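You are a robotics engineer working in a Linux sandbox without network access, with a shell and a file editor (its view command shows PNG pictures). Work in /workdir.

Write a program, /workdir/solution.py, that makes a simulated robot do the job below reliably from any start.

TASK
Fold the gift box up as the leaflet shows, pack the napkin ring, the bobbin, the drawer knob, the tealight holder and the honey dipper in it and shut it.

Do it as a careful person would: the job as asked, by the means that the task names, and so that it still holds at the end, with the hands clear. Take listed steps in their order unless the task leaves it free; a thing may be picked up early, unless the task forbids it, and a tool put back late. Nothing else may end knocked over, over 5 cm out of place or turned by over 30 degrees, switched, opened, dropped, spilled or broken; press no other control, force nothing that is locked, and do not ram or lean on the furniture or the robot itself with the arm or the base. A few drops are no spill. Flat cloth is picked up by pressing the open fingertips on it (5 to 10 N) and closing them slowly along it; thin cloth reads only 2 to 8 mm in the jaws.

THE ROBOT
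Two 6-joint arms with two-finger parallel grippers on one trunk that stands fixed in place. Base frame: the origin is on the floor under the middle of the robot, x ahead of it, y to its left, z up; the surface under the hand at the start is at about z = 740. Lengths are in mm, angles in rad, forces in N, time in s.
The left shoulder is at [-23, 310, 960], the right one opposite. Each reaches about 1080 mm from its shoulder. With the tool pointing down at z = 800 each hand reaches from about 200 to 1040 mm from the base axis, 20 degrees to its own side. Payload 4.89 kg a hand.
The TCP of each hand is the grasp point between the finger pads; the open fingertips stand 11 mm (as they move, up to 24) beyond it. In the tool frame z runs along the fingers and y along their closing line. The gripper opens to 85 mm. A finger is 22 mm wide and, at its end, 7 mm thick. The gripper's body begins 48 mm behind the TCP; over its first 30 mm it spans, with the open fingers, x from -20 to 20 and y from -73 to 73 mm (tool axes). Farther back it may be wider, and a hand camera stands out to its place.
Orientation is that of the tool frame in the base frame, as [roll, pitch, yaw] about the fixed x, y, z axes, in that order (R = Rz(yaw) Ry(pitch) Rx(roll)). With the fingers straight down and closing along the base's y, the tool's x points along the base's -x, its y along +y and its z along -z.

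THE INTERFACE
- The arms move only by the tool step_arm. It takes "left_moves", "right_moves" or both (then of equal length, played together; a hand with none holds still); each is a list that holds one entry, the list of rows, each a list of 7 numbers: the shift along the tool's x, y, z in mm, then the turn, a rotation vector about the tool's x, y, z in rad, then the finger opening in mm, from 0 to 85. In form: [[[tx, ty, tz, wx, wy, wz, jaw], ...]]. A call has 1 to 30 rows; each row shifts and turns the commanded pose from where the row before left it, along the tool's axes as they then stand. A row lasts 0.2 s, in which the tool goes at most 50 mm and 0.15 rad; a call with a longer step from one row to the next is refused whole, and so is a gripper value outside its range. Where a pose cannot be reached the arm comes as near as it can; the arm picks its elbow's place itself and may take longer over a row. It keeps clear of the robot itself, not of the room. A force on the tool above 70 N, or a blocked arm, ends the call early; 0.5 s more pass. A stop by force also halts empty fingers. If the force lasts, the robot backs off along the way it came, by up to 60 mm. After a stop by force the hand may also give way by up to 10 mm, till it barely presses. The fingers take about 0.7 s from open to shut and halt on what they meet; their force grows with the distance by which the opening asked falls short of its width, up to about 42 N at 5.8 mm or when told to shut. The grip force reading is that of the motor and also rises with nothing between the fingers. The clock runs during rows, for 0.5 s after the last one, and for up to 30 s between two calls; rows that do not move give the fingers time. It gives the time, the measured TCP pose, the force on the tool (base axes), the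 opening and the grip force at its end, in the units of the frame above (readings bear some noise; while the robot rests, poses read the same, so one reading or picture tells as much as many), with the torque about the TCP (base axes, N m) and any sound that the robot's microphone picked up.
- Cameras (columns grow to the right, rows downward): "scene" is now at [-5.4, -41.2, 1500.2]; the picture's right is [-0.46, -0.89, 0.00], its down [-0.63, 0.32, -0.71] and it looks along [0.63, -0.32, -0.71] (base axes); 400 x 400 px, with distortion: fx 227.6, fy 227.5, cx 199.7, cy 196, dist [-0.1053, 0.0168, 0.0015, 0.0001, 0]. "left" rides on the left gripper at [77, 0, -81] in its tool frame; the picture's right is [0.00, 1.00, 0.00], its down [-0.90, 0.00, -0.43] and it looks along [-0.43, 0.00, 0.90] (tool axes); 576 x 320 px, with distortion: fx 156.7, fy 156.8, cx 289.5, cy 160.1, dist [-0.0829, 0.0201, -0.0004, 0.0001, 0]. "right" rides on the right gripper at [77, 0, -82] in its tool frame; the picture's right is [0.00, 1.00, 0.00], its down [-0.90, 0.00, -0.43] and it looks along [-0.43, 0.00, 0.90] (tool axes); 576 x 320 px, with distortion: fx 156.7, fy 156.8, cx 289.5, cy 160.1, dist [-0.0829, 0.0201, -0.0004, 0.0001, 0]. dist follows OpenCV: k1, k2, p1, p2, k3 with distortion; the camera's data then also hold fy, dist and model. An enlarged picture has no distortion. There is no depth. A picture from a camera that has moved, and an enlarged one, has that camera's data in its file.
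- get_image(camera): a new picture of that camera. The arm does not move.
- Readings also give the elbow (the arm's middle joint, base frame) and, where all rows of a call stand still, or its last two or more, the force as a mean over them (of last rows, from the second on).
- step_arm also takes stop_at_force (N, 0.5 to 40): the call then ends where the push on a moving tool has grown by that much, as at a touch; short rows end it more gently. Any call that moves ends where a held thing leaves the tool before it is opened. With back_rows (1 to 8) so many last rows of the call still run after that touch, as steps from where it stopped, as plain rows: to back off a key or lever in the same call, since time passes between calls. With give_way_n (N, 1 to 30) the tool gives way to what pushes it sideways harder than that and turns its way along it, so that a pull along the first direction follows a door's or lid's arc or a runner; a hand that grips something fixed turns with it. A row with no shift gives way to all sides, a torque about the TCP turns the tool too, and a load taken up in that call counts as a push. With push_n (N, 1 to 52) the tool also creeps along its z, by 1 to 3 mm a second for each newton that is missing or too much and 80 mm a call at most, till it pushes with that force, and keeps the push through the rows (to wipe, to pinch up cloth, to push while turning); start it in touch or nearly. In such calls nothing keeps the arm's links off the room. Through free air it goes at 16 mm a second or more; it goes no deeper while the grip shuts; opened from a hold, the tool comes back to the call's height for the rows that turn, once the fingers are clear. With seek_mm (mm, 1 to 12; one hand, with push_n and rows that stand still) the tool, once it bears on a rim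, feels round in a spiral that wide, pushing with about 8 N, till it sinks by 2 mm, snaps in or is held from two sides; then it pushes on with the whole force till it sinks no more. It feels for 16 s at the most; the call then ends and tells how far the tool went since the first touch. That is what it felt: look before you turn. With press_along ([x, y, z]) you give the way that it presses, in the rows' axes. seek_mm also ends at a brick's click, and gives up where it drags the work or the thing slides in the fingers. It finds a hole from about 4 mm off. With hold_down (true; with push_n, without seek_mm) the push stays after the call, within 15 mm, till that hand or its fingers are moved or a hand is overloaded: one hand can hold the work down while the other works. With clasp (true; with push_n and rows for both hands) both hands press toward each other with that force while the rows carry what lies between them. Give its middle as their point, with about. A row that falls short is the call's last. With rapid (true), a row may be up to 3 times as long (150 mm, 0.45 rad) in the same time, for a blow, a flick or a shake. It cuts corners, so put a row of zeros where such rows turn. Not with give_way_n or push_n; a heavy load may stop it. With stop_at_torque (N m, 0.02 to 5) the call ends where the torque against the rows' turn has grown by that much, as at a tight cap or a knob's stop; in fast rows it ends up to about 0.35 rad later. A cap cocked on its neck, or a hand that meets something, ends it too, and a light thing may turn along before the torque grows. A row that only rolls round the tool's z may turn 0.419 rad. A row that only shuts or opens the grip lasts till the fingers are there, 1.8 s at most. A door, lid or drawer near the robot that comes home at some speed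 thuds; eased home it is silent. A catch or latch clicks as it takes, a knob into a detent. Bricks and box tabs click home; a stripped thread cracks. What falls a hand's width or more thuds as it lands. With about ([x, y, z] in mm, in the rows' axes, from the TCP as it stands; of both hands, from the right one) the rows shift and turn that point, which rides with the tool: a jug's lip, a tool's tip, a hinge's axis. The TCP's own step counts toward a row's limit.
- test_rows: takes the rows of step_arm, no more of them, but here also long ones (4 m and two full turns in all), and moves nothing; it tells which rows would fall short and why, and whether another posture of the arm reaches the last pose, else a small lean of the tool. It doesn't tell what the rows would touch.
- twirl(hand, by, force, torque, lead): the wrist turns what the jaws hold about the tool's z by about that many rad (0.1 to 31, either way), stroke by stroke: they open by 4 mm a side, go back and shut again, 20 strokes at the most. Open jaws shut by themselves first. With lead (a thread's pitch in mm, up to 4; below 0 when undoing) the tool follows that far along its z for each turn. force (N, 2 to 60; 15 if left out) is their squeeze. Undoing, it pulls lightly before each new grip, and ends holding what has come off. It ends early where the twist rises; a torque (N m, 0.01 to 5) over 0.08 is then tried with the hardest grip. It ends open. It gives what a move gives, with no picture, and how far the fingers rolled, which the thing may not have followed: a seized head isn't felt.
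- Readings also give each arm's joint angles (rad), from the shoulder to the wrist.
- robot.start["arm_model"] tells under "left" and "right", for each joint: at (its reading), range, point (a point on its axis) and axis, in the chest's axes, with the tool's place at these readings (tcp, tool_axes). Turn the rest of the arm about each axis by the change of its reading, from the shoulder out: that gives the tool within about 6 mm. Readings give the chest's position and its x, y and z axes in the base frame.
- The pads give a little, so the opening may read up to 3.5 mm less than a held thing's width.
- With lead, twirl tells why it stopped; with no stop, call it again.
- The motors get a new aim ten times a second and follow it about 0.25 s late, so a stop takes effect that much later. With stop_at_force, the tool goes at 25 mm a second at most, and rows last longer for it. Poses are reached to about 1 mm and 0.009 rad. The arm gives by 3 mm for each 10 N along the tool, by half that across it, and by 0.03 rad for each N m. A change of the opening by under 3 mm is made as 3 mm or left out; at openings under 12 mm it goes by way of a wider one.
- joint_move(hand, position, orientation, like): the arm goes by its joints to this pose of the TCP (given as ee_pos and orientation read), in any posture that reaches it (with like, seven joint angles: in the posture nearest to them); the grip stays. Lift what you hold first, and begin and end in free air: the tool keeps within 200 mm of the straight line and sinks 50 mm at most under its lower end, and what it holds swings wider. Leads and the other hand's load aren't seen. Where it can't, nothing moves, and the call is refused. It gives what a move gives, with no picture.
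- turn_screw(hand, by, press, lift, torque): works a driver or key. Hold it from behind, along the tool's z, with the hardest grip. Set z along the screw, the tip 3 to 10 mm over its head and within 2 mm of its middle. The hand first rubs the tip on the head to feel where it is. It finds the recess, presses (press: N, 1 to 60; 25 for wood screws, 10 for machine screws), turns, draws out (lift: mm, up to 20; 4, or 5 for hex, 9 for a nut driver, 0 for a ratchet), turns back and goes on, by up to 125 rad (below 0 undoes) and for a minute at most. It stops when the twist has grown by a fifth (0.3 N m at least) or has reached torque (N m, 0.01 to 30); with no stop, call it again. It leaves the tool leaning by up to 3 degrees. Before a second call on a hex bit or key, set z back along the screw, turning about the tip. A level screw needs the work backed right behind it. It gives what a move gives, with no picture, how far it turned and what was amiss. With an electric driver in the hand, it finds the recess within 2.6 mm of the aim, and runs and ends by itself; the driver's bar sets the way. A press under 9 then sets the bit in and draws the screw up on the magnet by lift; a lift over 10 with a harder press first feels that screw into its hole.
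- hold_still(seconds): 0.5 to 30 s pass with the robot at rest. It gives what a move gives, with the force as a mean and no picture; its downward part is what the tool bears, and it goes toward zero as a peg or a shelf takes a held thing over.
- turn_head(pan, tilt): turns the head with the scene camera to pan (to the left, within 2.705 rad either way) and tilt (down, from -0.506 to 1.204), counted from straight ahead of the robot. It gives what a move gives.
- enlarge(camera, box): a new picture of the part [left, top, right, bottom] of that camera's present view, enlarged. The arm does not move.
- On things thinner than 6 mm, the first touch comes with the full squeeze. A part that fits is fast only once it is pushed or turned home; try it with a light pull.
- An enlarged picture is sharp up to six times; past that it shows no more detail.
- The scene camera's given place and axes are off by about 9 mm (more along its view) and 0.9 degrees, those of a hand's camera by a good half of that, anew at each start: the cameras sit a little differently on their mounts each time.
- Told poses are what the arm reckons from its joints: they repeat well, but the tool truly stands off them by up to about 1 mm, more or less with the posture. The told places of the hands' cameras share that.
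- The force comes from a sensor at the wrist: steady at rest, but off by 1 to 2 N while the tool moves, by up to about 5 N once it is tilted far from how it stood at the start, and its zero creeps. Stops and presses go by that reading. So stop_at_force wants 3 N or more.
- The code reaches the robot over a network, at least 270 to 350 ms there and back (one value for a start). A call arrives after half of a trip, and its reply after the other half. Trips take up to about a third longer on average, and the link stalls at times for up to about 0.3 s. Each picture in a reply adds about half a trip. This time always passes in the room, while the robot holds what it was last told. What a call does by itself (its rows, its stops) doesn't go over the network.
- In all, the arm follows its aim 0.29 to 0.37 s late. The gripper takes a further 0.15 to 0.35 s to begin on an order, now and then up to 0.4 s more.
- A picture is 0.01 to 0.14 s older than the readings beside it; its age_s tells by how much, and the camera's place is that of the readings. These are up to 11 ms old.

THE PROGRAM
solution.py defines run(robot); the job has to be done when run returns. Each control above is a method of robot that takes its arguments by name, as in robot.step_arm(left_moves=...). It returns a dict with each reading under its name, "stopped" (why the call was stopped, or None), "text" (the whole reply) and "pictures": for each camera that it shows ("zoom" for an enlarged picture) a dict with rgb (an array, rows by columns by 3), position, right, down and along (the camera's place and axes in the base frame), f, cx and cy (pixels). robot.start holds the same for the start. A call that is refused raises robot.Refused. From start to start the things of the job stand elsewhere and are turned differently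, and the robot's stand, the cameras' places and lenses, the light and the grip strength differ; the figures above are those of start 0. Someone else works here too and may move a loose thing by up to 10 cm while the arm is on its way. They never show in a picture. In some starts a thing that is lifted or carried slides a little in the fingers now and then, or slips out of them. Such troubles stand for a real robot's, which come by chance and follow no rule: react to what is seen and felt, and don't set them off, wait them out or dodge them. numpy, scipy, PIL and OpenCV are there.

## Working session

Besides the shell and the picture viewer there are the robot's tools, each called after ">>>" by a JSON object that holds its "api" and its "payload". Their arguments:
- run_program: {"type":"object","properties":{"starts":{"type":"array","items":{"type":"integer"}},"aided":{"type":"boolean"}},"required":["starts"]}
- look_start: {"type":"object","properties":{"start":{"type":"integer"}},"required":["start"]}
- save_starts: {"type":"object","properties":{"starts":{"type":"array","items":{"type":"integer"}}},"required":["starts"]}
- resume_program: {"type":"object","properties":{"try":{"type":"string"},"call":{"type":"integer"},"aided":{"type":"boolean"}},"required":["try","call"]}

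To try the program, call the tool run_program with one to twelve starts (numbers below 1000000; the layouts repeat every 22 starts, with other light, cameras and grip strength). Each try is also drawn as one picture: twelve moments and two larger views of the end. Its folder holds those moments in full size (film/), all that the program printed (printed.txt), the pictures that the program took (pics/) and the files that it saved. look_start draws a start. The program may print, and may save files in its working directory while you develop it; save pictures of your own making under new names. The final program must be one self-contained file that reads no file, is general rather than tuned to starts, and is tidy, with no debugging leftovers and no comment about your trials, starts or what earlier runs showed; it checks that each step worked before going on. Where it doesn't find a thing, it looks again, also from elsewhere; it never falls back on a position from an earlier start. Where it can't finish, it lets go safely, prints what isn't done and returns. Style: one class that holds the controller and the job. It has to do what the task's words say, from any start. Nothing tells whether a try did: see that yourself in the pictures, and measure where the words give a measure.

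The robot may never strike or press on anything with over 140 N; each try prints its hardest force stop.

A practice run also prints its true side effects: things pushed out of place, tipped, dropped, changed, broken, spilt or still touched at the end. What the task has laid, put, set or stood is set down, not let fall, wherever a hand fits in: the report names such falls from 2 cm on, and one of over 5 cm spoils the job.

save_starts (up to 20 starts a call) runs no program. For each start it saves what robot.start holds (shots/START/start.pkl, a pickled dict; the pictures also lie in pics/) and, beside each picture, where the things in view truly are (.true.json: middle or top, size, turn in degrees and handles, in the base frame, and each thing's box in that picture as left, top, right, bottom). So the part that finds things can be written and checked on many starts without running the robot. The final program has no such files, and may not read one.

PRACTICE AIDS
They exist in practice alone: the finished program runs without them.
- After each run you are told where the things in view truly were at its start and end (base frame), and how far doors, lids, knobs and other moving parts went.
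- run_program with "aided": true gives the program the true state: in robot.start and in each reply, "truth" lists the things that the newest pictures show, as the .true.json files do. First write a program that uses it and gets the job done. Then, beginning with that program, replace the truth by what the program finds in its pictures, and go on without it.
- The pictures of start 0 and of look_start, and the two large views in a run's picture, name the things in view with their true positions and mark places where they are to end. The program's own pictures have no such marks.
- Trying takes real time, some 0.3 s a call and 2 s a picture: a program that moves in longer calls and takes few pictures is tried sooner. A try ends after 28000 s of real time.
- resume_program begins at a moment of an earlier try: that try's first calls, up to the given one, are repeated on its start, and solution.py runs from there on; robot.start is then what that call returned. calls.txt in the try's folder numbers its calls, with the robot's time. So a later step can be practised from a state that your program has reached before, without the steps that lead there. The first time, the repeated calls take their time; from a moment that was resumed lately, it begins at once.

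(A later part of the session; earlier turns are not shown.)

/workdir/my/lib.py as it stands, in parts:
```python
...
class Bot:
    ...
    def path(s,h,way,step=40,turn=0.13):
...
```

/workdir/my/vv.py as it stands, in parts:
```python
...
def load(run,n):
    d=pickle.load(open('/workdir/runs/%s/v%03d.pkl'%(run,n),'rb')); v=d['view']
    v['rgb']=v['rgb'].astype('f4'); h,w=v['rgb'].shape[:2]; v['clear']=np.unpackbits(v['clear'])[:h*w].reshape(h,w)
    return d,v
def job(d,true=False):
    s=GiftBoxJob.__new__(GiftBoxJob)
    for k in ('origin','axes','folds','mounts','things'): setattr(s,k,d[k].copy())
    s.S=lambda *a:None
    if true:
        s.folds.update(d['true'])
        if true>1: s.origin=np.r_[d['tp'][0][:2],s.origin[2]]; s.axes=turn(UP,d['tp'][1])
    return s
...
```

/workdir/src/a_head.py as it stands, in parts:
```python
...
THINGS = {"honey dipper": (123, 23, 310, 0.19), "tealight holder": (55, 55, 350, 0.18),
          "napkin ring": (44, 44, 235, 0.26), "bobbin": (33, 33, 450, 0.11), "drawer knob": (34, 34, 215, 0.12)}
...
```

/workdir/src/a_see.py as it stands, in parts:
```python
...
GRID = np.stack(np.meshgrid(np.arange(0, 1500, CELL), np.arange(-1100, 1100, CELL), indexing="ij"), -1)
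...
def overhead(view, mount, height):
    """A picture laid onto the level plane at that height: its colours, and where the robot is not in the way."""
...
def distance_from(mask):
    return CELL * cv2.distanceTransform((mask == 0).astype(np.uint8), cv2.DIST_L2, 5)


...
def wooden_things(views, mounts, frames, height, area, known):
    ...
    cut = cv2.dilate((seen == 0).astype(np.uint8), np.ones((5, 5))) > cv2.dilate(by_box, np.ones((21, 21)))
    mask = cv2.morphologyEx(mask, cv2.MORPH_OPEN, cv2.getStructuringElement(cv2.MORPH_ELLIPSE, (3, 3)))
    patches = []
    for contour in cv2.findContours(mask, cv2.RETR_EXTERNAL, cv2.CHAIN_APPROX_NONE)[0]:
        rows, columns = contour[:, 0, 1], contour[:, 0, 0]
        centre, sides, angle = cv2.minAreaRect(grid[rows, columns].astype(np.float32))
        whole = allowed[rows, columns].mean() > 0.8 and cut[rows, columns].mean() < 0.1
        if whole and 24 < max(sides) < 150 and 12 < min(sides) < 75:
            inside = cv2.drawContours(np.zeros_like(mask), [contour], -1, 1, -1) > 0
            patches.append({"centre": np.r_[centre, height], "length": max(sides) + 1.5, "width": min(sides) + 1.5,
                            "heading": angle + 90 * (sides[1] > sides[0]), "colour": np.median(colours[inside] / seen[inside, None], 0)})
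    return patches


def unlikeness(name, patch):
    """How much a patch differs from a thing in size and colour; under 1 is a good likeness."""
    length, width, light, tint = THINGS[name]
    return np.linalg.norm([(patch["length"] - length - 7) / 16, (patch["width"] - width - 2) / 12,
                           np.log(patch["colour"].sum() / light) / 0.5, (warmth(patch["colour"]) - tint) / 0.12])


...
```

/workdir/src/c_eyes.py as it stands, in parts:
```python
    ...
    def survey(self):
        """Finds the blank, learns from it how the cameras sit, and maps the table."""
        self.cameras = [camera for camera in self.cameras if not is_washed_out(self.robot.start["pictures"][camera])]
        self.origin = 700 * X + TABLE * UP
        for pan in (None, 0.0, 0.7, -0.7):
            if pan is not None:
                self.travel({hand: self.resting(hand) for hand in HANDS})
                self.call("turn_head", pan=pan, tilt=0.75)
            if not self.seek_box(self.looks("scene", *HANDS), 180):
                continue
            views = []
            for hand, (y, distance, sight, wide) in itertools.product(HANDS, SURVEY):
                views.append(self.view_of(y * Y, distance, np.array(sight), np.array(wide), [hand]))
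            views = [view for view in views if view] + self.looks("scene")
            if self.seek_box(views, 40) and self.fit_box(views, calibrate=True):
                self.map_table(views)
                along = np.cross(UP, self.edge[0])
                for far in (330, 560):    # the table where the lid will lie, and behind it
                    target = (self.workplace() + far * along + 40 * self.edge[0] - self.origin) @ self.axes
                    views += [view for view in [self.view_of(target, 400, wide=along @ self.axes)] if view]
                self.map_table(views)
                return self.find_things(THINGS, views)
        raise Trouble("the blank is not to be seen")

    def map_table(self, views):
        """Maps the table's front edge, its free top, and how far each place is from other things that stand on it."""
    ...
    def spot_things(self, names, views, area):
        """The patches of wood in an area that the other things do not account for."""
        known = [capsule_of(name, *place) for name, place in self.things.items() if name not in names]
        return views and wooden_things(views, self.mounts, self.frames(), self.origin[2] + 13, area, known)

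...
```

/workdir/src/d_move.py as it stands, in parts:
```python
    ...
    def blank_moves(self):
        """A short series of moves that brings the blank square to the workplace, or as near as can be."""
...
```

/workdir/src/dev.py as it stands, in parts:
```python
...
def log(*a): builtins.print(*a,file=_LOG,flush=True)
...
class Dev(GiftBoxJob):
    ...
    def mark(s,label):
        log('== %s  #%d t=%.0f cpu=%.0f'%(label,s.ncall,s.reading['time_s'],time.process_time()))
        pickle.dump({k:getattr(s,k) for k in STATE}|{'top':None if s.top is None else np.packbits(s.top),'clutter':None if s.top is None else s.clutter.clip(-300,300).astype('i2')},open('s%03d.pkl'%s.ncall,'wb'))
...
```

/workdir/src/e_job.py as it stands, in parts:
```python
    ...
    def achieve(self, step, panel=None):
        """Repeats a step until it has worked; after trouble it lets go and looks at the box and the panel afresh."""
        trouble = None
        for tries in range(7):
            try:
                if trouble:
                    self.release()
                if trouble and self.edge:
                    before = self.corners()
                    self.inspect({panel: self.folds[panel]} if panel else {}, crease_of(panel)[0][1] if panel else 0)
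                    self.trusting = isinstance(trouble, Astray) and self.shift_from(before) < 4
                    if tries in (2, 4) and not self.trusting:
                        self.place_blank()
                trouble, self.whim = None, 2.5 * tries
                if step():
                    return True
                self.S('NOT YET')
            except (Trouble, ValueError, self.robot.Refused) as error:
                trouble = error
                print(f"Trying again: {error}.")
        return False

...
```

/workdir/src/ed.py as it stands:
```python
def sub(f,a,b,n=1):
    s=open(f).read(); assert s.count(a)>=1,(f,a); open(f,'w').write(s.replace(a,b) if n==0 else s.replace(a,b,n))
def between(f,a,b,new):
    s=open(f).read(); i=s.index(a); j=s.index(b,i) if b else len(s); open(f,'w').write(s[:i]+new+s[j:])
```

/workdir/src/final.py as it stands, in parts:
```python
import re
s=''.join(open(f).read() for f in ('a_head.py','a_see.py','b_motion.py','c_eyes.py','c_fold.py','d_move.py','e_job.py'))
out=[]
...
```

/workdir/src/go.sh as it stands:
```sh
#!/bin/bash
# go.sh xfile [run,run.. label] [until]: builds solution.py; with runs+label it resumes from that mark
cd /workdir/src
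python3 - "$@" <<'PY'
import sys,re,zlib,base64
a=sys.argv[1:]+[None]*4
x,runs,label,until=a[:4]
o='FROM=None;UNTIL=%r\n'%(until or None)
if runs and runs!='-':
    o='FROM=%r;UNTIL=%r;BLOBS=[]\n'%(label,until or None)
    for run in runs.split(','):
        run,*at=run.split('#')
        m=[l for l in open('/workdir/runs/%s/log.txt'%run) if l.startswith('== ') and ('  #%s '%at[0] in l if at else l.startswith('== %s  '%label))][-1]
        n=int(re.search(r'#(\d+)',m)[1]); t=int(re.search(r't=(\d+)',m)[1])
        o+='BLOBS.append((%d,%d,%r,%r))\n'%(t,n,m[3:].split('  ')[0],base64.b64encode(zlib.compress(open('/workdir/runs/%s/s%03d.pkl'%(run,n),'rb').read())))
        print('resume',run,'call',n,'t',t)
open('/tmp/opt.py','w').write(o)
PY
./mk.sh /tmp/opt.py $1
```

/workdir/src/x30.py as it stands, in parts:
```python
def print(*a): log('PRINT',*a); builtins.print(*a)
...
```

```bash
cd /workdir; python3 - <<'E'
import sys; sys.path.insert(0,'/workdir/my')
from vv import *
run='121_start800031'
ns=[4,6,8,9,11,14]; vs=[load(run,n)[1] for n in ns]; d,_=load(run,17); s=job(d)
s.map_table(vs)
more=[load(run,n)[1] for n in (17,19,21,23,25,27)]
im=np.zeros(GRID.shape[:2]+(3,),'f4'); w=np.zeros(GRID.shape[:2])
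for v in vs+more:
    c,seen=overhead(v,s.mounts[v['camera']],740); im+=c*seen[...,None]; w+=seen
im=(im/np.maximum(w,1)[...,None]).clip(0,255).astype('u1')[...,::-1].copy()
cv2.drawContours(im,cv2.findContours(s.top.astype('u1'),cv2.RETR_LIST,cv2.CHAIN_APPROX_NONE)[0],-1,(0,255,0),1)
s2=job(d); s2.map_table(vs+more)
cv2.drawContours(im,cv2.findContours(s2.top.astype('u1'),cv2.RETR_LIST,cv2.CHAIN_APPROX_NONE)[0],-1,(0,0,255),1)
cv2.imwrite('my/a.png',cv2.resize(im[::-1,::-1],None,fx=2,fy=2))
for ss in (s,s2):
  ss.things={}
  for p in ss.spot_things(list(THINGS),vs+more,distance_from(ss.top)<20): print(p['centre'],round(p['length']),round(p['width']),min((round(unlikeness(n,p),1),n) for n in THINGS))
  print()
E
```

```text
[1051.25  192.    753.  ] 36 32 (np.float64(0.5), 'drawer knob')
[965.5423584  379.66156006 753.        ] 61 48 (np.float64(0.7), 'napkin ring')
[886.25 343.5  753.  ] 66 58 (np.float64(0.3), 'tealight holder')

[1051.25  192.5   753.  ] 36 32 (np.float64(0.5), 'drawer knob')
[965.30010986 380.15002441 753.        ] 60 48 (np.float64(0.6), 'napkin ring')
[896.30004883 136.3999939  753.        ] 131 25 (np.float64(0.2), 'honey dipper')
[886.25 342.5  753.  ] 66 58 (np.float64(0.3), 'tealight holder')
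[813.5  161.75 753.  ] 39 38 (np.float64(0.2), 'bobbin')
```

View /workdir/my/a.png

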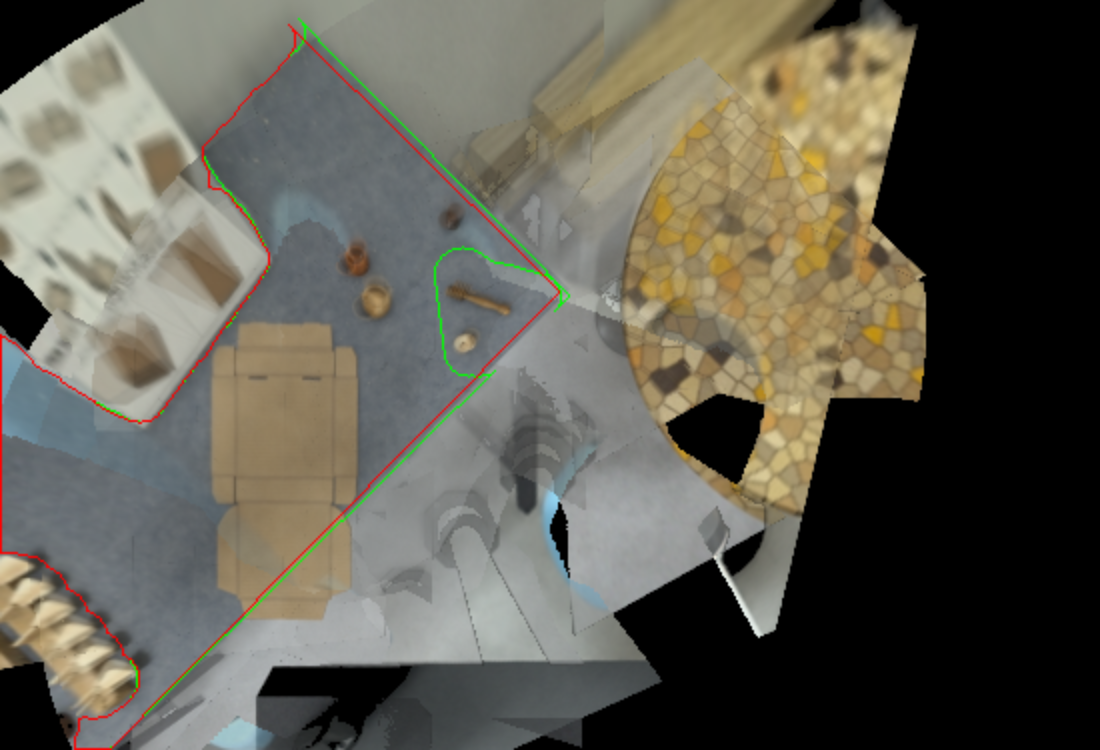

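```bash
cd /workdir/src; PYTHONPATH=. python3 - <<'E'
from ed import *
sub('c_eyes.py','''for far in (330, 560):    # the table where the lid will lie, and behind it''','''for far in (560, 330, -330):    # the table behind the lid's place, under it, and before the box''')
sub('e_job.py','''if tries in (2, 4) and not self.trusting:''','''if tries in (2, 4) and self.things and not self.trusting:''')
sub('a_see.py','''inside = cv2.drawContours(np.zeros_like(mask), [contour], -1, 1, -1) > 0''','''inside = cv2.drawContours(np.zeros_like(mask), [contour], -1, 1, -1) * seen > 0''')
E
cat > x31.py <<'E'
def print(*a): log('PRINT',*a); builtins.print(*a)
def run(robot):
    s=Dev(robot)
    try:
        k=int(abs(robot.start['left_joint angles'][0])*1000+robot.start['pictures']['left']['rgb'].sum())%4
        bad=('left','left','right',None)[k]
        if bad: robot.start['pictures'][bad]['rgb']=robot.start['pictures'][bad]['rgb']*0+255
        print('washed out:',bad)
        s.survey(); s.mark('end'); print(s.blank_moves() and [m[0] for m in s.blank_moves()])
    except BaseException: log(traceback.format_exc()); builtins.print('FAILED')
E
./go.sh x31.py
```

```text
(no output)
```

>>> {"api": "run_program", "payload": {"starts": [800031,800053,800040,800062,800075,800018,800019,800020], "aided": true}}

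```text
start 800031: the program ran to its end; ended at 27 s after 17 calls; force stops 0; side effects: none; picture: runs/122_start800031/film.png
truly, at the start (base frame, mm): gift box middle [645.0, 525.0, 742.0], turned 90.0 degrees; napkin ring middle [965.0, 378.0, 751.0], turned -121.0 degrees; gift box inside top [643.0, 525.0, 743.0], turned 90.0 degrees; bobbin middle [815.0, 161.0, 752.0], turned 18.0 degrees; drawer knob middle [1050.0, 190.0, 752.0], turned 20.0 degrees; tealight holder middle [887.0, 342.0, 751.0], turned -85.0 degrees; honey dipper middle [896.0, 135.0, 751.0], turned 70.0 degrees; gift box back wall middle [519.0, 526.0, 742.0], turned to -0.1 degrees (shut 90.0, open 0.0); gift box left side middle [644.0, 405.0, 742.0], turned to -0.0 degrees (shut 90.0, open 0.0); gift box right side middle [645.0, 646.0, 742.0], turned to -0.0 degrees (shut 90.0, open 0.0); gift box left back ear middle [519.0, 406.0, 742.0], turned to -0.0 degrees (shut 90.0, open 0.0); gift box right back ear middle [520.0, 647.0, 742.0], turned to -0.0 degrees (shut 90.0, open 0.0); gift box front wall middle [771.0, 525.0, 742.0], turned to -0.0 degrees (shut 90.0, open 0.0); gift box wall top middle [798.0, 525.0, 742.0], turned to 0.0 degrees (shut 90.0, open 0.0); gift box left front ear middle [771.0, 404.0, 742.0], turned to -0.0 degrees (shut 90.0, open 0.0); gift box lid middle [398.0, 527.0, 741.0], turned to 0.1 degrees (shut 90.0, open 0.0)
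truly, at the end (base frame, mm): gift box middle [645.0, 525.0, 742.0], turned 90.0 degrees; napkin ring middle [965.0, 378.0, 751.0], turned -121.0 degrees; gift box inside top [643.0, 525.0, 743.0], turned 90.0 degrees; bobbin middle [815.0, 161.0, 752.0], turned 18.0 degrees; drawer knob middle [1050.0, 190.0, 752.0], turned 20.0 degrees; tealight holder middle [887.0, 342.0, 751.0], turned -85.0 degrees; honey dipper middle [896.0, 135.0, 751.0], turned 70.0 degrees; gift box left front ear middle [771.0, 404.0, 742.0], turned to -0.0 degrees (shut 90.0, open 0.0); gift box left side middle [644.0, 405.0, 742.0], turned to -0.0 degrees (shut 90.0, open 0.0); gift box lid middle [398.0, 527.0, 741.0], turned to 0.1 degrees (shut 90.0, open 0.0); gift box wall top middle [798.0, 525.0, 742.0], turned to 0.0 degrees (shut 90.0, open 0.0); gift box right lid wing middle [396.0, 638.0, 741.0], turned to 0.0 degrees (shut 90.0, open 0.0); gift box inner wall middle [825.0, 524.0, 742.0], turned to 0.0 degrees (shut 90.0, open 0.0); gift box front wall middle [771.0, 525.0, 742.0], turned to -0.0 degrees (shut 90.0, open 0.0); gift box back wall middle [519.0, 526.0, 742.0], turned to -0.1 degrees (shut 90.0, open 0.0); gift box left lid wing middle [395.0, 416.0, 741.0], turned to 0.0 degrees (shut 90.0, open 0.0)
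truly, parts that move: gift box back wall turns from 90 (shut) to 0 (open) degrees: -0.1 at the start, -0.1 to -0.1 on the way, -0.1 at the end; gift box left side turns from 90 (shut) to 0 (open) degrees: -0 at the start, -0 to -0 on the way, -0 at the end; gift box right side turns from 90 (shut) to 0 (open) degrees: -0 at the start, -0 to -0 on the way, -0 at the end; gift box left back ear turns from 90 (shut) to 0 (open) degrees: -0 at the start, -0 to -0 on the way, -0 at the end; gift box right back ear turns from 90 (shut) to 0 (open) degrees: -0 at the start, -0 to -0 on the way, -0 at the end; gift box front wall turns from 90 (shut) to 0 (open) degrees: -0 at the start, -0 to -0 on the way, -0 at the end; gift box wall top turns from 90 (shut) to 0 (open) degrees: 0 at the start, 0 to 0 on the way, 0 at the end; gift box left front ear turns from 90 (shut) to 0 (open) degrees: -0 at the start, -0 to -0 on the way, -0 at the end
washed out: left
['swing', 'drag', 'swing']

start 800053: the program ran to its end; ended at 25 s after 17 calls; force stops 0; side effects: none; picture: runs/122_start800053/film.png
truly, at the start (base frame, mm): gift box middle [645.0, 525.0, 742.0], turned 90.0 degrees; napkin ring middle [965.0, 378.0, 751.0], turned -121.0 degrees; gift box inside top [643.0, 525.0, 743.0], turned 90.0 degrees; bobbin middle [815.0, 161.0, 752.0], turned 18.0 degrees; drawer knob middle [1050.0, 190.0, 752.0], turned 20.0 degrees; tealight holder middle [887.0, 342.0, 751.0], turned -85.0 degrees; honey dipper middle [896.0, 135.0, 751.0], turned 70.0 degrees; gift box left back ear middle [519.0, 406.0, 742.0], turned to -0.0 degrees (shut 90.0, open 0.0); gift box left lid wing middle [395.0, 416.0, 741.0], turned to 0.0 degrees (shut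 90.0, open 0.0); gift box back wall middle [519.0, 526.0, 742.0], turned to -0.1 degrees (shut 90.0, open 0.0); gift box lid middle [398.0, 527.0, 741.0], turned to 0.1 degrees (shut 90.0, open 0.0); gift box left side middle [644.0, 405.0, 742.0], turned to -0.0 degrees (shut 90.0, open 0.0); gift box lid flap middle [282.0, 527.0, 741.0], turned to -0.0 degrees (shut 90.0, open 0.0); gift box right lid wing middle [396.0, 638.0, 741.0], turned to 0.0 degrees (shut 90.0, open 0.0); gift box right back ear middle [520.0, 647.0, 742.0], turned to -0.0 degrees (shut 90.0, open 0.0); gift box right side middle [645.0, 646.0, 742.0], turned to -0.0 degrees (shut 90.0, open 0.0)
truly, at the end (base frame, mm): gift box middle [645.0, 525.0, 742.0], turned 90.0 degrees; napkin ring middle [965.0, 378.0, 751.0], turned -121.0 degrees; gift box inside top [643.0, 525.0, 743.0], turned 90.0 degrees; bobbin middle [815.0, 161.0, 752.0], turned 18.0 degrees; drawer knob middle [1050.0, 190.0, 752.0], turned 20.0 degrees; tealight holder middle [887.0, 342.0, 751.0], turned -85.0 degrees; honey dipper middle [896.0, 135.0, 751.0], turned 70.0 degrees; gift box left front ear middle [771.0, 404.0, 742.0], turned to -0.0 degrees (shut 90.0, open 0.0); gift box left side middle [644.0, 405.0, 742.0], turned to -0.0 degrees (shut 90.0, open 0.0); gift box lid middle [398.0, 527.0, 741.0], turned to 0.1 degrees (shut 90.0, open 0.0); gift box right lid wing middle [396.0, 638.0, 741.0], turned to 0.0 degrees (shut 90.0, open 0.0); gift box wall top middle [798.0, 525.0, 742.0], turned to 0.0 degrees (shut 90.0, open 0.0); gift box inner wall middle [825.0, 524.0, 742.0], turned to 0.0 degrees (shut 90.0, open 0.0); gift box front wall middle [771.0, 525.0, 742.0], turned to -0.0 degrees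 (shut 90.0, open 0.0); gift box lid flap middle [282.0, 527.0, 741.0], turned to -0.0 degrees (shut 90.0, open 0.0); gift box back wall middle [519.0, 526.0, 742.0], turned to -0.1 degrees (shut 90.0, open 0.0)
truly, parts that move: gift box left back ear turns from 90 (shut) to 0 (open) degrees: -0 at the start, -0 to -0 on the way, -0 at the end; gift box left lid wing turns from 90 (shut) to 0 (open) degrees: 0 at the start, 0 to 0 on the way, 0 at the end; gift box back wall turns from 90 (shut) to 0 (open) degrees: -0.1 at the start, -0.1 to -0.1 on the way, -0.1 at the end; gift box lid turns from 90 (shut) to 0 (open) degrees: 0.1 at the start, 0.1 to 0.1 on the way, 0.1 at the end; gift box left side turns from 90 (shut) to 0 (open) degrees: -0 at the start, -0 to -0 on the way, -0 at the end; gift box lid flap turns from 90 (shut) to 0 (open) degrees: -0 at the start, -0 to -0 on the way, -0 at the end; gift box right lid wing turns from 90 (shut) to 0 (open) degrees: 0 at the start, 0 to 0 on the way, 0 at the end; gift box right back ear turns from 90 (shut) to 0 (open) degrees: -0 at the start, -0 to -0 on the way, -0 at the end
washed out: left
['swing', 'drag', 'swing']

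start 800040: the program ran to its end; ended at 26 s after 17 calls; force stops 0; side effects: none; picture: runs/122_start800040/film.png
truly, at the start (base frame, mm): gift box middle [576.0, 468.0, 742.0], turned 68.0 degrees; napkin ring middle [876.0, 293.0, 751.0], turned 143.0 degrees; gift box inside top [575.0, 468.0, 743.0], turned 68.0 degrees; bobbin middle [999.0, 379.0, 752.0], turned 4.0 degrees; drawer knob middle [972.0, 251.0, 752.0], turned -117.0 degrees; tealight holder middle [923.0, 178.0, 751.0], turned -179.0 degrees; honey dipper middle [822.0, 80.0, 751.0], turned 81.0 degrees; gift box back wall middle [460.0, 515.0, 742.0], turned to -0.1 degrees (shut 90.0, open 0.0); gift box left side middle [531.0, 356.0, 742.0], turned to -0.0 degrees (shut 90.0, open 0.0); gift box left back ear middle [415.0, 404.0, 742.0], turned to -0.0 degrees (shut 90.0, open 0.0); gift box right side middle [622.0, 579.0, 742.0], turned to -0.0 degrees (shut 90.0, open 0.0); gift box right back ear middle [506.0, 627.0, 742.0], turned to -0.0 degrees (shut 90.0, open 0.0); gift box front wall middle [693.0, 420.0, 742.0], turned to -0.0 degrees (shut 90.0, open 0.0); gift box lid middle [348.0, 561.0, 741.0], turned to 0.1 degrees (shut 90.0, open 0.0); gift box left front ear middle [649.0, 308.0, 742.0], turned to -0.0 degrees (shut 90.0, open 0.0); gift box left lid wing middle [303.0, 459.0, 741.0], turned to 0.0 degrees (shut 90.0, open 0.0)
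truly, at the end (base frame, mm): gift box middle [576.0, 468.0, 742.0], turned 68.0 degrees; napkin ring middle [876.0, 293.0, 751.0], turned 143.0 degrees; gift box inside top [575.0, 468.0, 743.0], turned 68.0 degrees; bobbin middle [999.0, 379.0, 752.0], turned 4.0 degrees; drawer knob middle [972.0, 251.0, 752.0], turned -117.0 degrees; tealight holder middle [923.0, 178.0, 751.0], turned -179.0 degrees; honey dipper middle [822.0, 80.0, 751.0], turned 81.0 degrees; gift box inner wall middle [743.0, 400.0, 742.0], turned to 0.0 degrees (shut 90.0, open 0.0); gift box wall top middle [718.0, 410.0, 742.0], turned to 0.0 degrees (shut 90.0, open 0.0); gift box left front ear middle [649.0, 308.0, 742.0], turned to -0.0 degrees (shut 90.0, open 0.0); gift box front wall middle [693.0, 420.0, 742.0], turned to -0.0 degrees (shut 90.0, open 0.0); gift box right front ear middle [740.0, 531.0, 742.0], turned to -0.0 degrees (shut 90.0, open 0.0); box leaflet middle [911.0, 665.0, 873.0], turned -42.0 degrees
truly, parts that move: gift box back wall turns from 90 (shut) to 0 (open) degrees: -0.1 at the start, -0.1 to -0.1 on the way, -0.1 at the end; gift box left side turns from 90 (shut) to 0 (open) degrees: -0 at the start, -0 to -0 on the way, -0 at the end; gift box left back ear turns from 90 (shut) to 0 (open) degrees: -0 at the start, -0 to -0 on the way, -0 at the end; gift box right side turns from 90 (shut) to 0 (open) degrees: -0 at the start, -0 to -0 on the way, -0 at the end; gift box right back ear turns from 90 (shut) to 0 (open) degrees: -0 at the start, -0 to -0 on the way, -0 at the end; gift box front wall turns from 90 (shut) to 0 (open) degrees: -0 at the start, -0 to -0 on the way, -0 at the end; gift box lid turns from 90 (shut) to 0 (open) degrees: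 0.1 at the start, 0.1 to 0.1 on the way, 0.1 at the end; gift box left front ear turns from 90 (shut) to 0 (open) degrees: -0 at the start, -0 to -0 on the way, -0 at the end
washed out: right
['drag', 'swing']

start 800062: the program ran to its end; ended at 28 s after 17 calls; force stops 0; side effects: none; picture: runs/122_start800062/film.png
truly, at the start (base frame, mm): gift box middle [576.0, 468.0, 742.0], turned 68.0 degrees; napkin ring middle [876.0, 293.0, 751.0], turned 143.0 degrees; gift box inside top [575.0, 468.0, 743.0], turned 68.0 degrees; bobbin middle [999.0, 379.0, 752.0], turned 4.0 degrees; drawer knob middle [972.0, 251.0, 752.0], turned -117.0 degrees; tealight holder middle [923.0, 178.0, 751.0], turned -179.0 degrees; honey dipper middle [822.0, 80.0, 751.0], turned 81.0 degrees; gift box left side middle [531.0, 356.0, 742.0], turned to -0.0 degrees (shut 90.0, open 0.0); gift box back wall middle [460.0, 515.0, 742.0], turned to -0.1 degrees (shut 90.0, open 0.0); gift box left back ear middle [415.0, 404.0, 742.0], turned to -0.0 degrees (shut 90.0, open 0.0); gift box front wall middle [693.0, 420.0, 742.0], turned to -0.0 degrees (shut 90.0, open 0.0); gift box right side middle [622.0, 579.0, 742.0], turned to -0.0 degrees (shut 90.0, open 0.0); gift box left front ear middle [649.0, 308.0, 742.0], turned to -0.0 degrees (shut 90.0, open 0.0); gift box right back ear middle [506.0, 627.0, 742.0], turned to -0.0 degrees (shut 90.0, open 0.0); gift box wall top middle [718.0, 410.0, 742.0], turned to 0.0 degrees (shut 90.0, open 0.0); gift box lid middle [348.0, 561.0, 741.0], turned to 0.1 degrees (shut 90.0, open 0.0)
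truly, at the end (base frame, mm): gift box middle [576.0, 468.0, 742.0], turned 68.0 degrees; napkin ring middle [876.0, 293.0, 751.0], turned 143.0 degrees; gift box inside top [575.0, 468.0, 743.0], turned 68.0 degrees; bobbin middle [999.0, 379.0, 752.0], turned 4.0 degrees; drawer knob middle [972.0, 251.0, 752.0], turned -117.0 degrees; tealight holder middle [923.0, 178.0, 751.0], turned -179.0 degrees; honey dipper middle [822.0, 80.0, 751.0], turned 81.0 degrees; gift box inner wall middle [743.0, 400.0, 742.0], turned to 0.0 degrees (shut 90.0, open 0.0); gift box wall top middle [718.0, 410.0, 742.0], turned to 0.0 degrees (shut 90.0, open 0.0); gift box left front ear middle [649.0, 308.0, 742.0], turned to -0.0 degrees (shut 90.0, open 0.0); gift box front wall middle [693.0, 420.0, 742.0], turned to -0.0 degrees (shut 90.0, open 0.0); gift box right front ear middle [740.0, 531.0, 742.0], turned to -0.0 degrees (shut 90.0, open 0.0); box leaflet middle [911.0, 665.0, 873.0], turned -42.0 degrees
truly, parts that move: gift box left side turns from 90 (shut) to 0 (open) degrees: -0 at the start, -0 to -0 on the way, -0 at the end; gift box back wall turns from 90 (shut) to 0 (open) degrees: -0.1 at the start, -0.1 to -0.1 on the way, -0.1 at the end; gift box left back ear turns from 90 (shut) to 0 (open) degrees: -0 at the start, -0 to -0 on the way, -0 at the end; gift box front wall turns from 90 (shut) to 0 (open) degrees: -0 at the start, -0 to -0 on the way, -0 at the end; gift box right side turns from 90 (shut) to 0 (open) degrees: -0 at the start, -0 to -0 on the way, -0 at the end; gift box left front ear turns from 90 (shut) to 0 (open) degrees: -0 at the start, -0 to -0 on the way, -0 at the end; gift box right back ear turns from 90 (shut) to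 0 (open) degrees: -0 at the start, -0 to -0 on the way, -0 at the end; gift box wall top turns from 90 (shut) to 0 (open) degrees: 0 at the start, 0 to 0 on the way, 0 at the end
washed out: right
['drag', 'swing']

start 800075: the program ran to its end; ended at 27 s after 17 calls; force stops 0; side effects: none; picture: runs/122_start800075/film.png
truly, at the start (base frame, mm): gift box middle [645.0, 525.0, 742.0], turned 90.0 degrees; napkin ring middle [965.0, 378.0, 751.0], turned -121.0 degrees; gift box inside top [643.0, 525.0, 743.0], turned 90.0 degrees; bobbin middle [815.0, 161.0, 752.0], turned 18.0 degrees; drawer knob middle [1050.0, 190.0, 752.0], turned 20.0 degrees; tealight holder middle [887.0, 342.0, 751.0], turned -85.0 degrees; honey dipper middle [896.0, 135.0, 751.0], turned 70.0 degrees; gift box back wall middle [519.0, 526.0, 742.0], turned to -0.1 degrees (shut 90.0, open 0.0); gift box right back ear middle [520.0, 647.0, 742.0], turned to -0.0 degrees (shut 90.0, open 0.0); gift box lid middle [398.0, 527.0, 741.0], turned to 0.1 degrees (shut 90.0, open 0.0); gift box left back ear middle [519.0, 406.0, 742.0], turned to -0.0 degrees (shut 90.0, open 0.0); gift box right lid wing middle [396.0, 638.0, 741.0], turned to 0.0 degrees (shut 90.0, open 0.0); gift box right side middle [645.0, 646.0, 742.0], turned to -0.0 degrees (shut 90.0, open 0.0); gift box left lid wing middle [395.0, 416.0, 741.0], turned to 0.0 degrees (shut 90.0, open 0.0); gift box left side middle [644.0, 405.0, 742.0], turned to -0.0 degrees (shut 90.0, open 0.0); gift box lid flap middle [282.0, 527.0, 741.0], turned to -0.0 degrees (shut 90.0, open 0.0)
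truly, at the end (base frame, mm): gift box middle [645.0, 525.0, 742.0], turned 90.0 degrees; napkin ring middle [965.0, 378.0, 751.0], turned -121.0 degrees; gift box inside top [643.0, 525.0, 743.0], turned 90.0 degrees; bobbin middle [815.0, 161.0, 752.0], turned 18.0 degrees; drawer knob middle [1050.0, 190.0, 752.0], turned 20.0 degrees; tealight holder middle [887.0, 342.0, 751.0], turned -85.0 degrees; honey dipper middle [896.0, 135.0, 751.0], turned 70.0 degrees; gift box left front ear middle [771.0, 404.0, 742.0], turned to -0.0 degrees (shut 90.0, open 0.0); gift box left side middle [644.0, 405.0, 742.0], turned to -0.0 degrees (shut 90.0, open 0.0); gift box lid middle [398.0, 527.0, 741.0], turned to 0.1 degrees (shut 90.0, open 0.0); gift box right lid wing middle [396.0, 638.0, 741.0], turned to 0.0 degrees (shut 90.0, open 0.0); gift box wall top middle [798.0, 525.0, 742.0], turned to 0.0 degrees (shut 90.0, open 0.0); gift box inner wall middle [825.0, 524.0, 742.0], turned to 0.0 degrees (shut 90.0, open 0.0); gift box front wall middle [770.0, 525.0, 742.0], turned to -0.0 degrees (shut 90.0, open 0.0); gift box lid flap middle [282.0, 527.0, 741.0], turned to -0.0 degrees (shut 90.0, open 0.0); gift box back wall middle [519.0, 526.0, 742.0], turned to -0.1 degrees (shut 90.0, open 0.0)
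truly, parts that move: gift box back wall turns from 90 (shut) to 0 (open) degrees: -0.1 at the start, -0.1 to -0.1 on the way, -0.1 at the end; gift box right back ear turns from 90 (shut) to 0 (open) degrees: -0 at the start, -0 to -0 on the way, -0 at the end; gift box lid turns from 90 (shut) to 0 (open) degrees: 0.1 at the start, 0.1 to 0.1 on the way, 0.1 at the end; gift box left back ear turns from 90 (shut) to 0 (open) degrees: -0 at the start, -0 to -0 on the way, -0 at the end; gift box right lid wing turns from 90 (shut) to 0 (open) degrees: 0 at the start, 0 to 0 on the way, 0 at the end; gift box right side turns from 90 (shut) to 0 (open) degrees: -0 at the start, -0 to -0 on the way, -0 at the end; gift box left lid wing turns from 90 (shut) to 0 (open) degrees: 0 at the start, 0 to 0 on the way, 0 at the end; gift box left side turns from 90 (shut) to 0 (open) degrees: -0 at the start, -0 to -0 on the way, -0 at the end
washed out: left
['swing', 'drag', 'swing']

start 800018: the program ran to its end; ended at 28 s after 18 calls; force stops 0; side effects: none; picture: runs/122_start800018/film.png
truly, at the start (base frame, mm): gift box middle [576.0, 468.0, 742.0], turned 68.0 degrees; napkin ring middle [876.0, 293.0, 751.0], turned 143.0 degrees; gift box inside top [575.0, 468.0, 743.0], turned 68.0 degrees; bobbin middle [999.0, 379.0, 752.0], turned 4.0 degrees; drawer knob middle [972.0, 251.0, 752.0], turned -117.0 degrees; tealight holder middle [923.0, 178.0, 751.0], turned -179.0 degrees; honey dipper middle [822.0, 80.0, 751.0], turned 81.0 degrees; gift box left back ear middle [415.0, 404.0, 742.0], turned to -0.0 degrees (shut 90.0, open 0.0); gift box back wall middle [460.0, 515.0, 742.0], turned to -0.1 degrees (shut 90.0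, open 0.0); gift box left side middle [531.0, 356.0, 742.0], turned to -0.0 degrees (shut 90.0, open 0.0); gift box left lid wing middle [303.0, 459.0, 741.0], turned to 0.0 degrees (shut 90.0, open 0.0); gift box lid middle [348.0, 561.0, 741.0], turned to 0.1 degrees (shut 90.0, open 0.0); gift box right back ear middle [506.0, 627.0, 742.0], turned to -0.0 degrees (shut 90.0, open 0.0); gift box right lid wing middle [387.0, 665.0, 741.0], turned to 0.0 degrees (shut 90.0, open 0.0); gift box right side middle [622.0, 579.0, 742.0], turned to -0.0 degrees (shut 90.0, open 0.0); gift box lid flap middle [241.0, 605.0, 741.0], turned to -0.0 degrees (shut 90.0, open 0.0)
truly, at the end (base frame, mm): gift box middle [576.0, 468.0, 742.0], turned 68.0 degrees; napkin ring middle [876.0, 293.0, 751.0], turned 143.0 degrees; gift box inside top [575.0, 468.0, 743.0], turned 68.0 degrees; bobbin middle [999.0, 379.0, 752.0], turned 4.0 degrees; drawer knob middle [972.0, 251.0, 752.0], turned -117.0 degrees; tealight holder middle [923.0, 178.0, 751.0], turned -179.0 degrees; honey dipper middle [822.0, 80.0, 751.0], turned 81.0 degrees; gift box lid middle [348.0, 561.0, 741.0], turned to 0.1 degrees (shut 90.0, open 0.0); gift box back wall middle [460.0, 515.0, 742.0], turned to -0.1 degrees (shut 90.0, open 0.0); gift box left front ear middle [649.0, 308.0, 742.0], turned to -0.0 degrees (shut 90.0, open 0.0); gift box right lid wing middle [387.0, 665.0, 741.0], turned to 0.0 degrees (shut 90.0, open 0.0); gift box right back ear middle [506.0, 627.0, 742.0], turned to -0.0 degrees (shut 90.0, open 0.0); gift box left lid wing middle [303.0, 459.0, 741.0], turned to 0.0 degrees (shut 90.0, open 0.0); gift box left back ear middle [415.0, 404.0, 742.0], turned to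 -0.0 degrees (shut 90.0, open 0.0); gift box lid flap middle [241.0, 605.0, 741.0], turned to -0.0 degrees (shut 90.0, open 0.0); gift box inner wall middle [743.0, 400.0, 742.0], turned to 0.0 degrees (shut 90.0, open 0.0)
truly, parts that move: gift box left back ear turns from 90 (shut) to 0 (open) degrees: -0 at the start, -0 to -0 on the way, -0 at the end; gift box back wall turns from 90 (shut) to 0 (open) degrees: -0.1 at the start, -0.1 to -0.1 on the way, -0.1 at the end; gift box left side turns from 90 (shut) to 0 (open) degrees: -0 at the start, -0 to -0 on the way, -0 at the end; gift box left lid wing turns from 90 (shut) to 0 (open) degrees: 0 at the start, 0 to 0 on the way, 0 at the end; gift box lid turns from 90 (shut) to 0 (open) degrees: 0.1 at the start, 0.1 to 0.1 on the way, 0.1 at the end; gift box right back ear turns from 90 (shut) to 0 (open) degrees: -0 at the start, -0 to -0 on the way, -0 at the end; gift box right lid wing turns from 90 (shut) to 0 (open) degrees: 0 at the start, 0 to 0 on the way, 0 at the end; gift box right side turns from 90 (shut) to 0 (open) degrees: -0 at the start, -0 to -0 on the way, -0 at the end
washed out: left
['swing', 'drag']

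start 800019: the program ran to its end; ended at 29 s after 19 calls; force stops 0; side effects: none; picture: runs/122_start800019/film.png
truly, at the start (base frame, mm): gift box middle [638.0, 350.0, 741.0], turned 70.0 degrees; napkin ring middle [820.0, 63.0, 751.0], turned -53.0 degrees; gift box inside top [636.0, 350.0, 743.0], turned 70.0 degrees; bobbin middle [1044.0, 350.0, 752.0], turned -20.0 degrees; drawer knob middle [915.0, 237.0, 752.0], turned -138.0 degrees; tealight holder middle [900.0, 130.0, 751.0], turned -2.0 degrees; honey dipper middle [934.0, 364.0, 751.0], turned -155.0 degrees; gift box right back ear middle [562.0, 506.0, 741.0], turned to 0.0 degrees (shut 90.0, open 0.0); gift box right side middle [679.0, 463.0, 741.0], turned to 0.0 degrees (shut 90.0, open 0.0); gift box right lid wing middle [442.0, 539.0, 741.0], turned to 0.0 degrees (shut 90.0, open 0.0); gift box back wall middle [520.0, 393.0, 741.0], turned to -0.0 degrees (shut 90.0, open 0.0); box leaflet middle [839.0, 668.0, 873.0], turned -41.0 degrees; gift box lid middle [407.0, 434.0, 741.0], turned to 0.0 degrees (shut 90.0, open 0.0); gift box right front ear middle [799.0, 419.0, 741.0], turned to -0.0 degrees (shut 90.0, open 0.0); gift box left back ear middle [479.0, 279.0, 741.0], turned to 0.0 degrees (shut 90.0, open 0.0); gift box front wall middle [756.0, 307.0, 741.0], turned to -0.0 degrees (shut 90.0, open 0.0)
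truly, at the end (base frame, mm): gift box middle [638.0, 350.0, 741.0], turned 70.0 degrees; napkin ring middle [820.0, 63.0, 751.0], turned -53.0 degrees; gift box inside top [636.0, 350.0, 743.0], turned 70.0 degrees; bobbin middle [1044.0, 350.0, 752.0], turned -20.0 degrees; drawer knob middle [915.0, 237.0, 752.0], turned -138.0 degrees; tealight holder middle [900.0, 130.0, 751.0], turned -2.0 degrees; honey dipper middle [934.0, 364.0, 751.0], turned -155.0 degrees; gift box left front ear middle [716.0, 193.0, 741.0], turned to -0.0 degrees (shut 90.0, open 0.0); gift box inner wall middle [807.0, 288.0, 741.0], turned to 0.0 degrees (shut 90.0, open 0.0); gift box wall top middle [782.0, 297.0, 741.0], turned to -0.0 degrees (shut 90.0, open 0.0); gift box front wall middle [756.0, 307.0, 741.0], turned to -0.0 degrees (shut 90.0, open 0.0); gift box left side middle [597.0, 236.0, 741.0], turned to 0.0 degrees (shut 90.0, open 0.0); gift box right lid wing middle [442.0, 539.0, 741.0], turned to 0.0 degrees (shut 90.0, open 0.0); gift box right front ear middle [799.0, 419.0, 741.0], turned to -0.0 degrees (shut 90.0, open 0.0); gift box lid middle [407.0, 434.0, 741.0], turned to 0.0 degrees (shut 90.0, open 0.0); gift box lid flap middle [298.0, 474.0, 741.0], turned to 0.0 degrees (shut 90.0, open 0.0)
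truly, parts that move: gift box right back ear turns from 90 (shut) to 0 (open) degrees: 0 at the start, 0 to 0 on the way, 0 at the end; gift box right side turns from 90 (shut) to 0 (open) degrees: 0 at the start, 0 to 0 on the way, 0 at the end; gift box right lid wing turns from 90 (shut) to 0 (open) degrees: 0 at the start, 0 to 0 on the way, 0 at the end; gift box back wall turns from 90 (shut) to 0 (open) degrees: -0 at the start, -0 to -0 on the way, -0 at the end; gift box lid turns from 90 (shut) to 0 (open) degrees: 0 at the start, 0 to 0 on the way, 0 at the end; gift box right front ear turns from 90 (shut) to 0 (open) degrees: -0 at the start, -0 to -0 on the way, -0 at the end; gift box left back ear turns from 90 (shut) to 0 (open) degrees: 0 at the start, 0 to 0 on the way, 0 at the end; gift box front wall turns from 90 (shut) to 0 (open) degrees: -0 at the start, -0 to -0 on the way, -0 at the end
washed out: left
['swing', 'drag']

start 800020: the program ran to its end; ended at 44 s after 24 calls; force stops 0; side effects: none; picture: runs/122_start800020/film.png
truly, at the start (base frame, mm): gift box middle [692.0, 354.0, 741.0], turned 82.0 degrees; napkin ring middle [913.0, 176.0, 751.0], turned -137.0 degrees; gift box inside top [691.0, 354.0, 743.0], turned 82.0 degrees; bobbin middle [1064.0, 129.0, 752.0], turned 169.0 degrees; tealight holder middle [770.0, 136.0, 751.0], turned -68.0 degrees; honey dipper middle [847.0, 30.0, 751.0], turned 84.0 degrees; gift box right side middle [709.0, 474.0, 741.0], turned to 0.0 degrees (shut 90.0, open 0.0); gift box right back ear middle [585.0, 491.0, 741.0], turned to 0.0 degrees (shut 90.0, open 0.0); gift box back wall middle [568.0, 371.0, 741.0], turned to -0.0 degrees (shut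 90.0, open 0.0); gift box right front ear middle [835.0, 456.0, 741.0], turned to -0.0 degrees (shut 90.0, open 0.0); gift box right lid wing middle [460.0, 498.0, 741.0], turned to 0.0 degrees (shut 90.0, open 0.0); gift box front wall middle [817.0, 337.0, 741.0], turned to -0.0 degrees (shut 90.0, open 0.0); gift box lid middle [448.0, 388.0, 741.0], turned to 0.0 degrees (shut 90.0, open 0.0); gift box left side middle [676.0, 235.0, 741.0], turned to 0.0 degrees (shut 90.0, open 0.0); gift box left back ear middle [552.0, 252.0, 741.0], turned to 0.0 degrees (shut 90.0, open 0.0); gift box wall top middle [844.0, 333.0, 741.0], turned to -0.0 degrees (shut 90.0, open 0.0)
truly, at the end (base frame, mm): gift box middle [692.0, 354.0, 741.0], turned 82.0 degrees; napkin ring middle [913.0, 176.0, 751.0], turned -137.0 degrees; gift box inside top [691.0, 354.0, 743.0], turned 82.0 degrees; bobbin middle [1064.0, 129.0, 752.0], turned 169.0 degrees; drawer knob middle [1000.0, 214.0, 752.0], turned -65.0 degrees; tealight holder middle [770.0, 136.0, 751.0], turned -68.0 degrees; honey dipper middle [847.0, 30.0, 751.0], turned 84.0 degrees; gift box left front ear middle [802.0, 217.0, 741.0], turned to -0.0 degrees (shut 90.0, open 0.0); gift box inner wall middle [871.0, 329.0, 741.0], turned to 0.0 degrees (shut 90.0, open 0.0); gift box wall top middle [844.0, 333.0, 741.0], turned to -0.0 degrees (shut 90.0, open 0.0); gift box front wall middle [817.0, 337.0, 741.0], turned to -0.0 degrees (shut 90.0, open 0.0); gift box left side middle [676.0, 235.0, 741.0], turned to 0.0 degrees (shut 90.0, open 0.0); box leaflet middle [1014.0, 494.0, 873.0], turned -52.0 degrees; gift box right front ear middle [835.0, 456.0, 741.0], turned to -0.0 degrees (shut 90.0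, open 0.0); gift box right side middle [709.0, 474.0, 741.0], turned to 0.0 degrees (shut 90.0, open 0.0); gift box left back ear middle [552.0, 252.0, 741.0], turned to 0.0 degrees (shut 90.0, open 0.0)
truly, parts that move: gift box right side turns from 90 (shut) to 0 (open) degrees: 0 at the start, 0 to 0 on the way, 0 at the end; gift box right back ear turns from 90 (shut) to 0 (open) degrees: 0 at the start, 0 to 0 on the way, 0 at the end; gift box back wall turns from 90 (shut) to 0 (open) degrees: -0 at the start, -0 to -0 on the way, -0 at the end; gift box right front ear turns from 90 (shut) to 0 (open) degrees: -0 at the start, -0 to -0 on the way, -0 at the end; gift box right lid wing turns from 90 (shut) to 0 (open) degrees: 0 at the start, 0 to 0 on the way, 0 at the end; gift box front wall turns from 90 (shut) to 0 (open) degrees: -0 at the start, -0 to -0 on the way, -0 at the end; gift box lid turns from 90 (shut) to 0 (open) degrees: 0 at the start, 0 to 0 on the way, 0 at the end; gift box left side turns from 90 (shut) to 0 (open) degrees: 0 at the start, 0 to 0 on the way, 0 at the end
washed out: None
['swing', 'drag', 'swing']
```

```bash
cd /workdir; for d in runs/122_*; do echo $d; grep -E "PRINT|^things|found|Trace|Error" $d/log.txt | cut -c1-200 | sed -E 's/array//g; s/ #.*//'; done
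```

```text
runs/122_start800018
PRINT washed out: left
things [1.2 0.7 0.5 1.2 0.7]
   found ('honey ', ([-2.3, -0.6])) ('tealig', ([-0.7, -1.2])) ('napkin', ([-0.2, -0.8])) ('bobbin', ([ 0.2, -0.2])) ('drawer', ([1.2, 0. ]))
PRINT ['swing', 'drag']
runs/122_start800019
PRINT washed out: left
things [0.6 0.7 1.5 1.3 0.7]
   found ('honey ', ([-0.2,  0.4])) ('tealig', ([1.6, 0.1])) ('napkin', ([2.5, 0.5])) ('bobbin', ([3.1, 0.4])) ('drawer', ([ 3.5, -0.2]))
PRINT ['swing', 'drag']
runs/122_start800020
PRINT washed out: None
things [0.7 0.7 0.7 1.1 1.1]
   found ('honey ', ([0.3, 0.7])) ('tealig', ([0.4, 0.2])) ('napkin', ([ 0.6, -0.4])) ('bobbin', ([2.3, 0.1])) ('drawer', ([2.5, 1.8]))
PRINT ['swing', 'drag', 'swing']
runs/122_start800031
PRINT washed out: left
things [0.7 0.6 1.2 0.6 0.9]
   found ('honey ', ([0.1, 1.5])) ('tealig', ([0., 2.])) ('napkin', ([0.8, 1.6])) ('bobbin', ([0.4, 1.1])) ('drawer', ([1.2, 2.5]))
PRINT ['swing', 'drag', 'swing']
runs/122_start800040
PRINT washed out: right
things [1.2 0.8 0.6 0.9 0.9]
   found ('honey ', ([0.7, 0.2])) ('tealig', ([ 0.8, -0.2])) ('napkin', ([0.5, 0.3])) ('bobbin', ([3.9, 0.4])) ('drawer', ([2.2, 1.1]))
PRINT ['drag', 'swing']
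runs/122_start800053
PRINT washed out: left
things [0.7 0.6 1.3 0.8 1.1]
   found ('honey ', ([-1.5,  1.1])) ('tealig', ([ 0.8, -2.2])) ('napkin', ([ 1.5, -1.5])) ('bobbin', ([ 0.4, -0.1])) ('drawer', ([2. , 1.2]))
PRINT ['swing', 'drag', 'swing']
runs/122_start800062
PRINT washed out: right
things [1.  0.6 0.5 1.  0.8]
   found ('honey ', ([ 1.9, -0.8])) ('tealig', ([ 1.5, -1.3])) ('napkin', ([ 1.6, -0.2])) ('bobbin', ([ 6.3, -0.5])) ('drawer', ([2.4, 0.4]))
PRINT ['drag', 'swing']
runs/122_start800075
PRINT washed out: left
things [0.7 0.8 1.2 0.9 1. ]
   found ('honey ', ([-2.1,  1.1])) ('tealig', ([1.4, 0.9])) ('napkin', ([0.7, 0.5])) ('bobbin', ([ 0.2, -0.2])) ('drawer', ([2.3, 0. ]))
PRINT ['swing', 'drag', 'swing']
```

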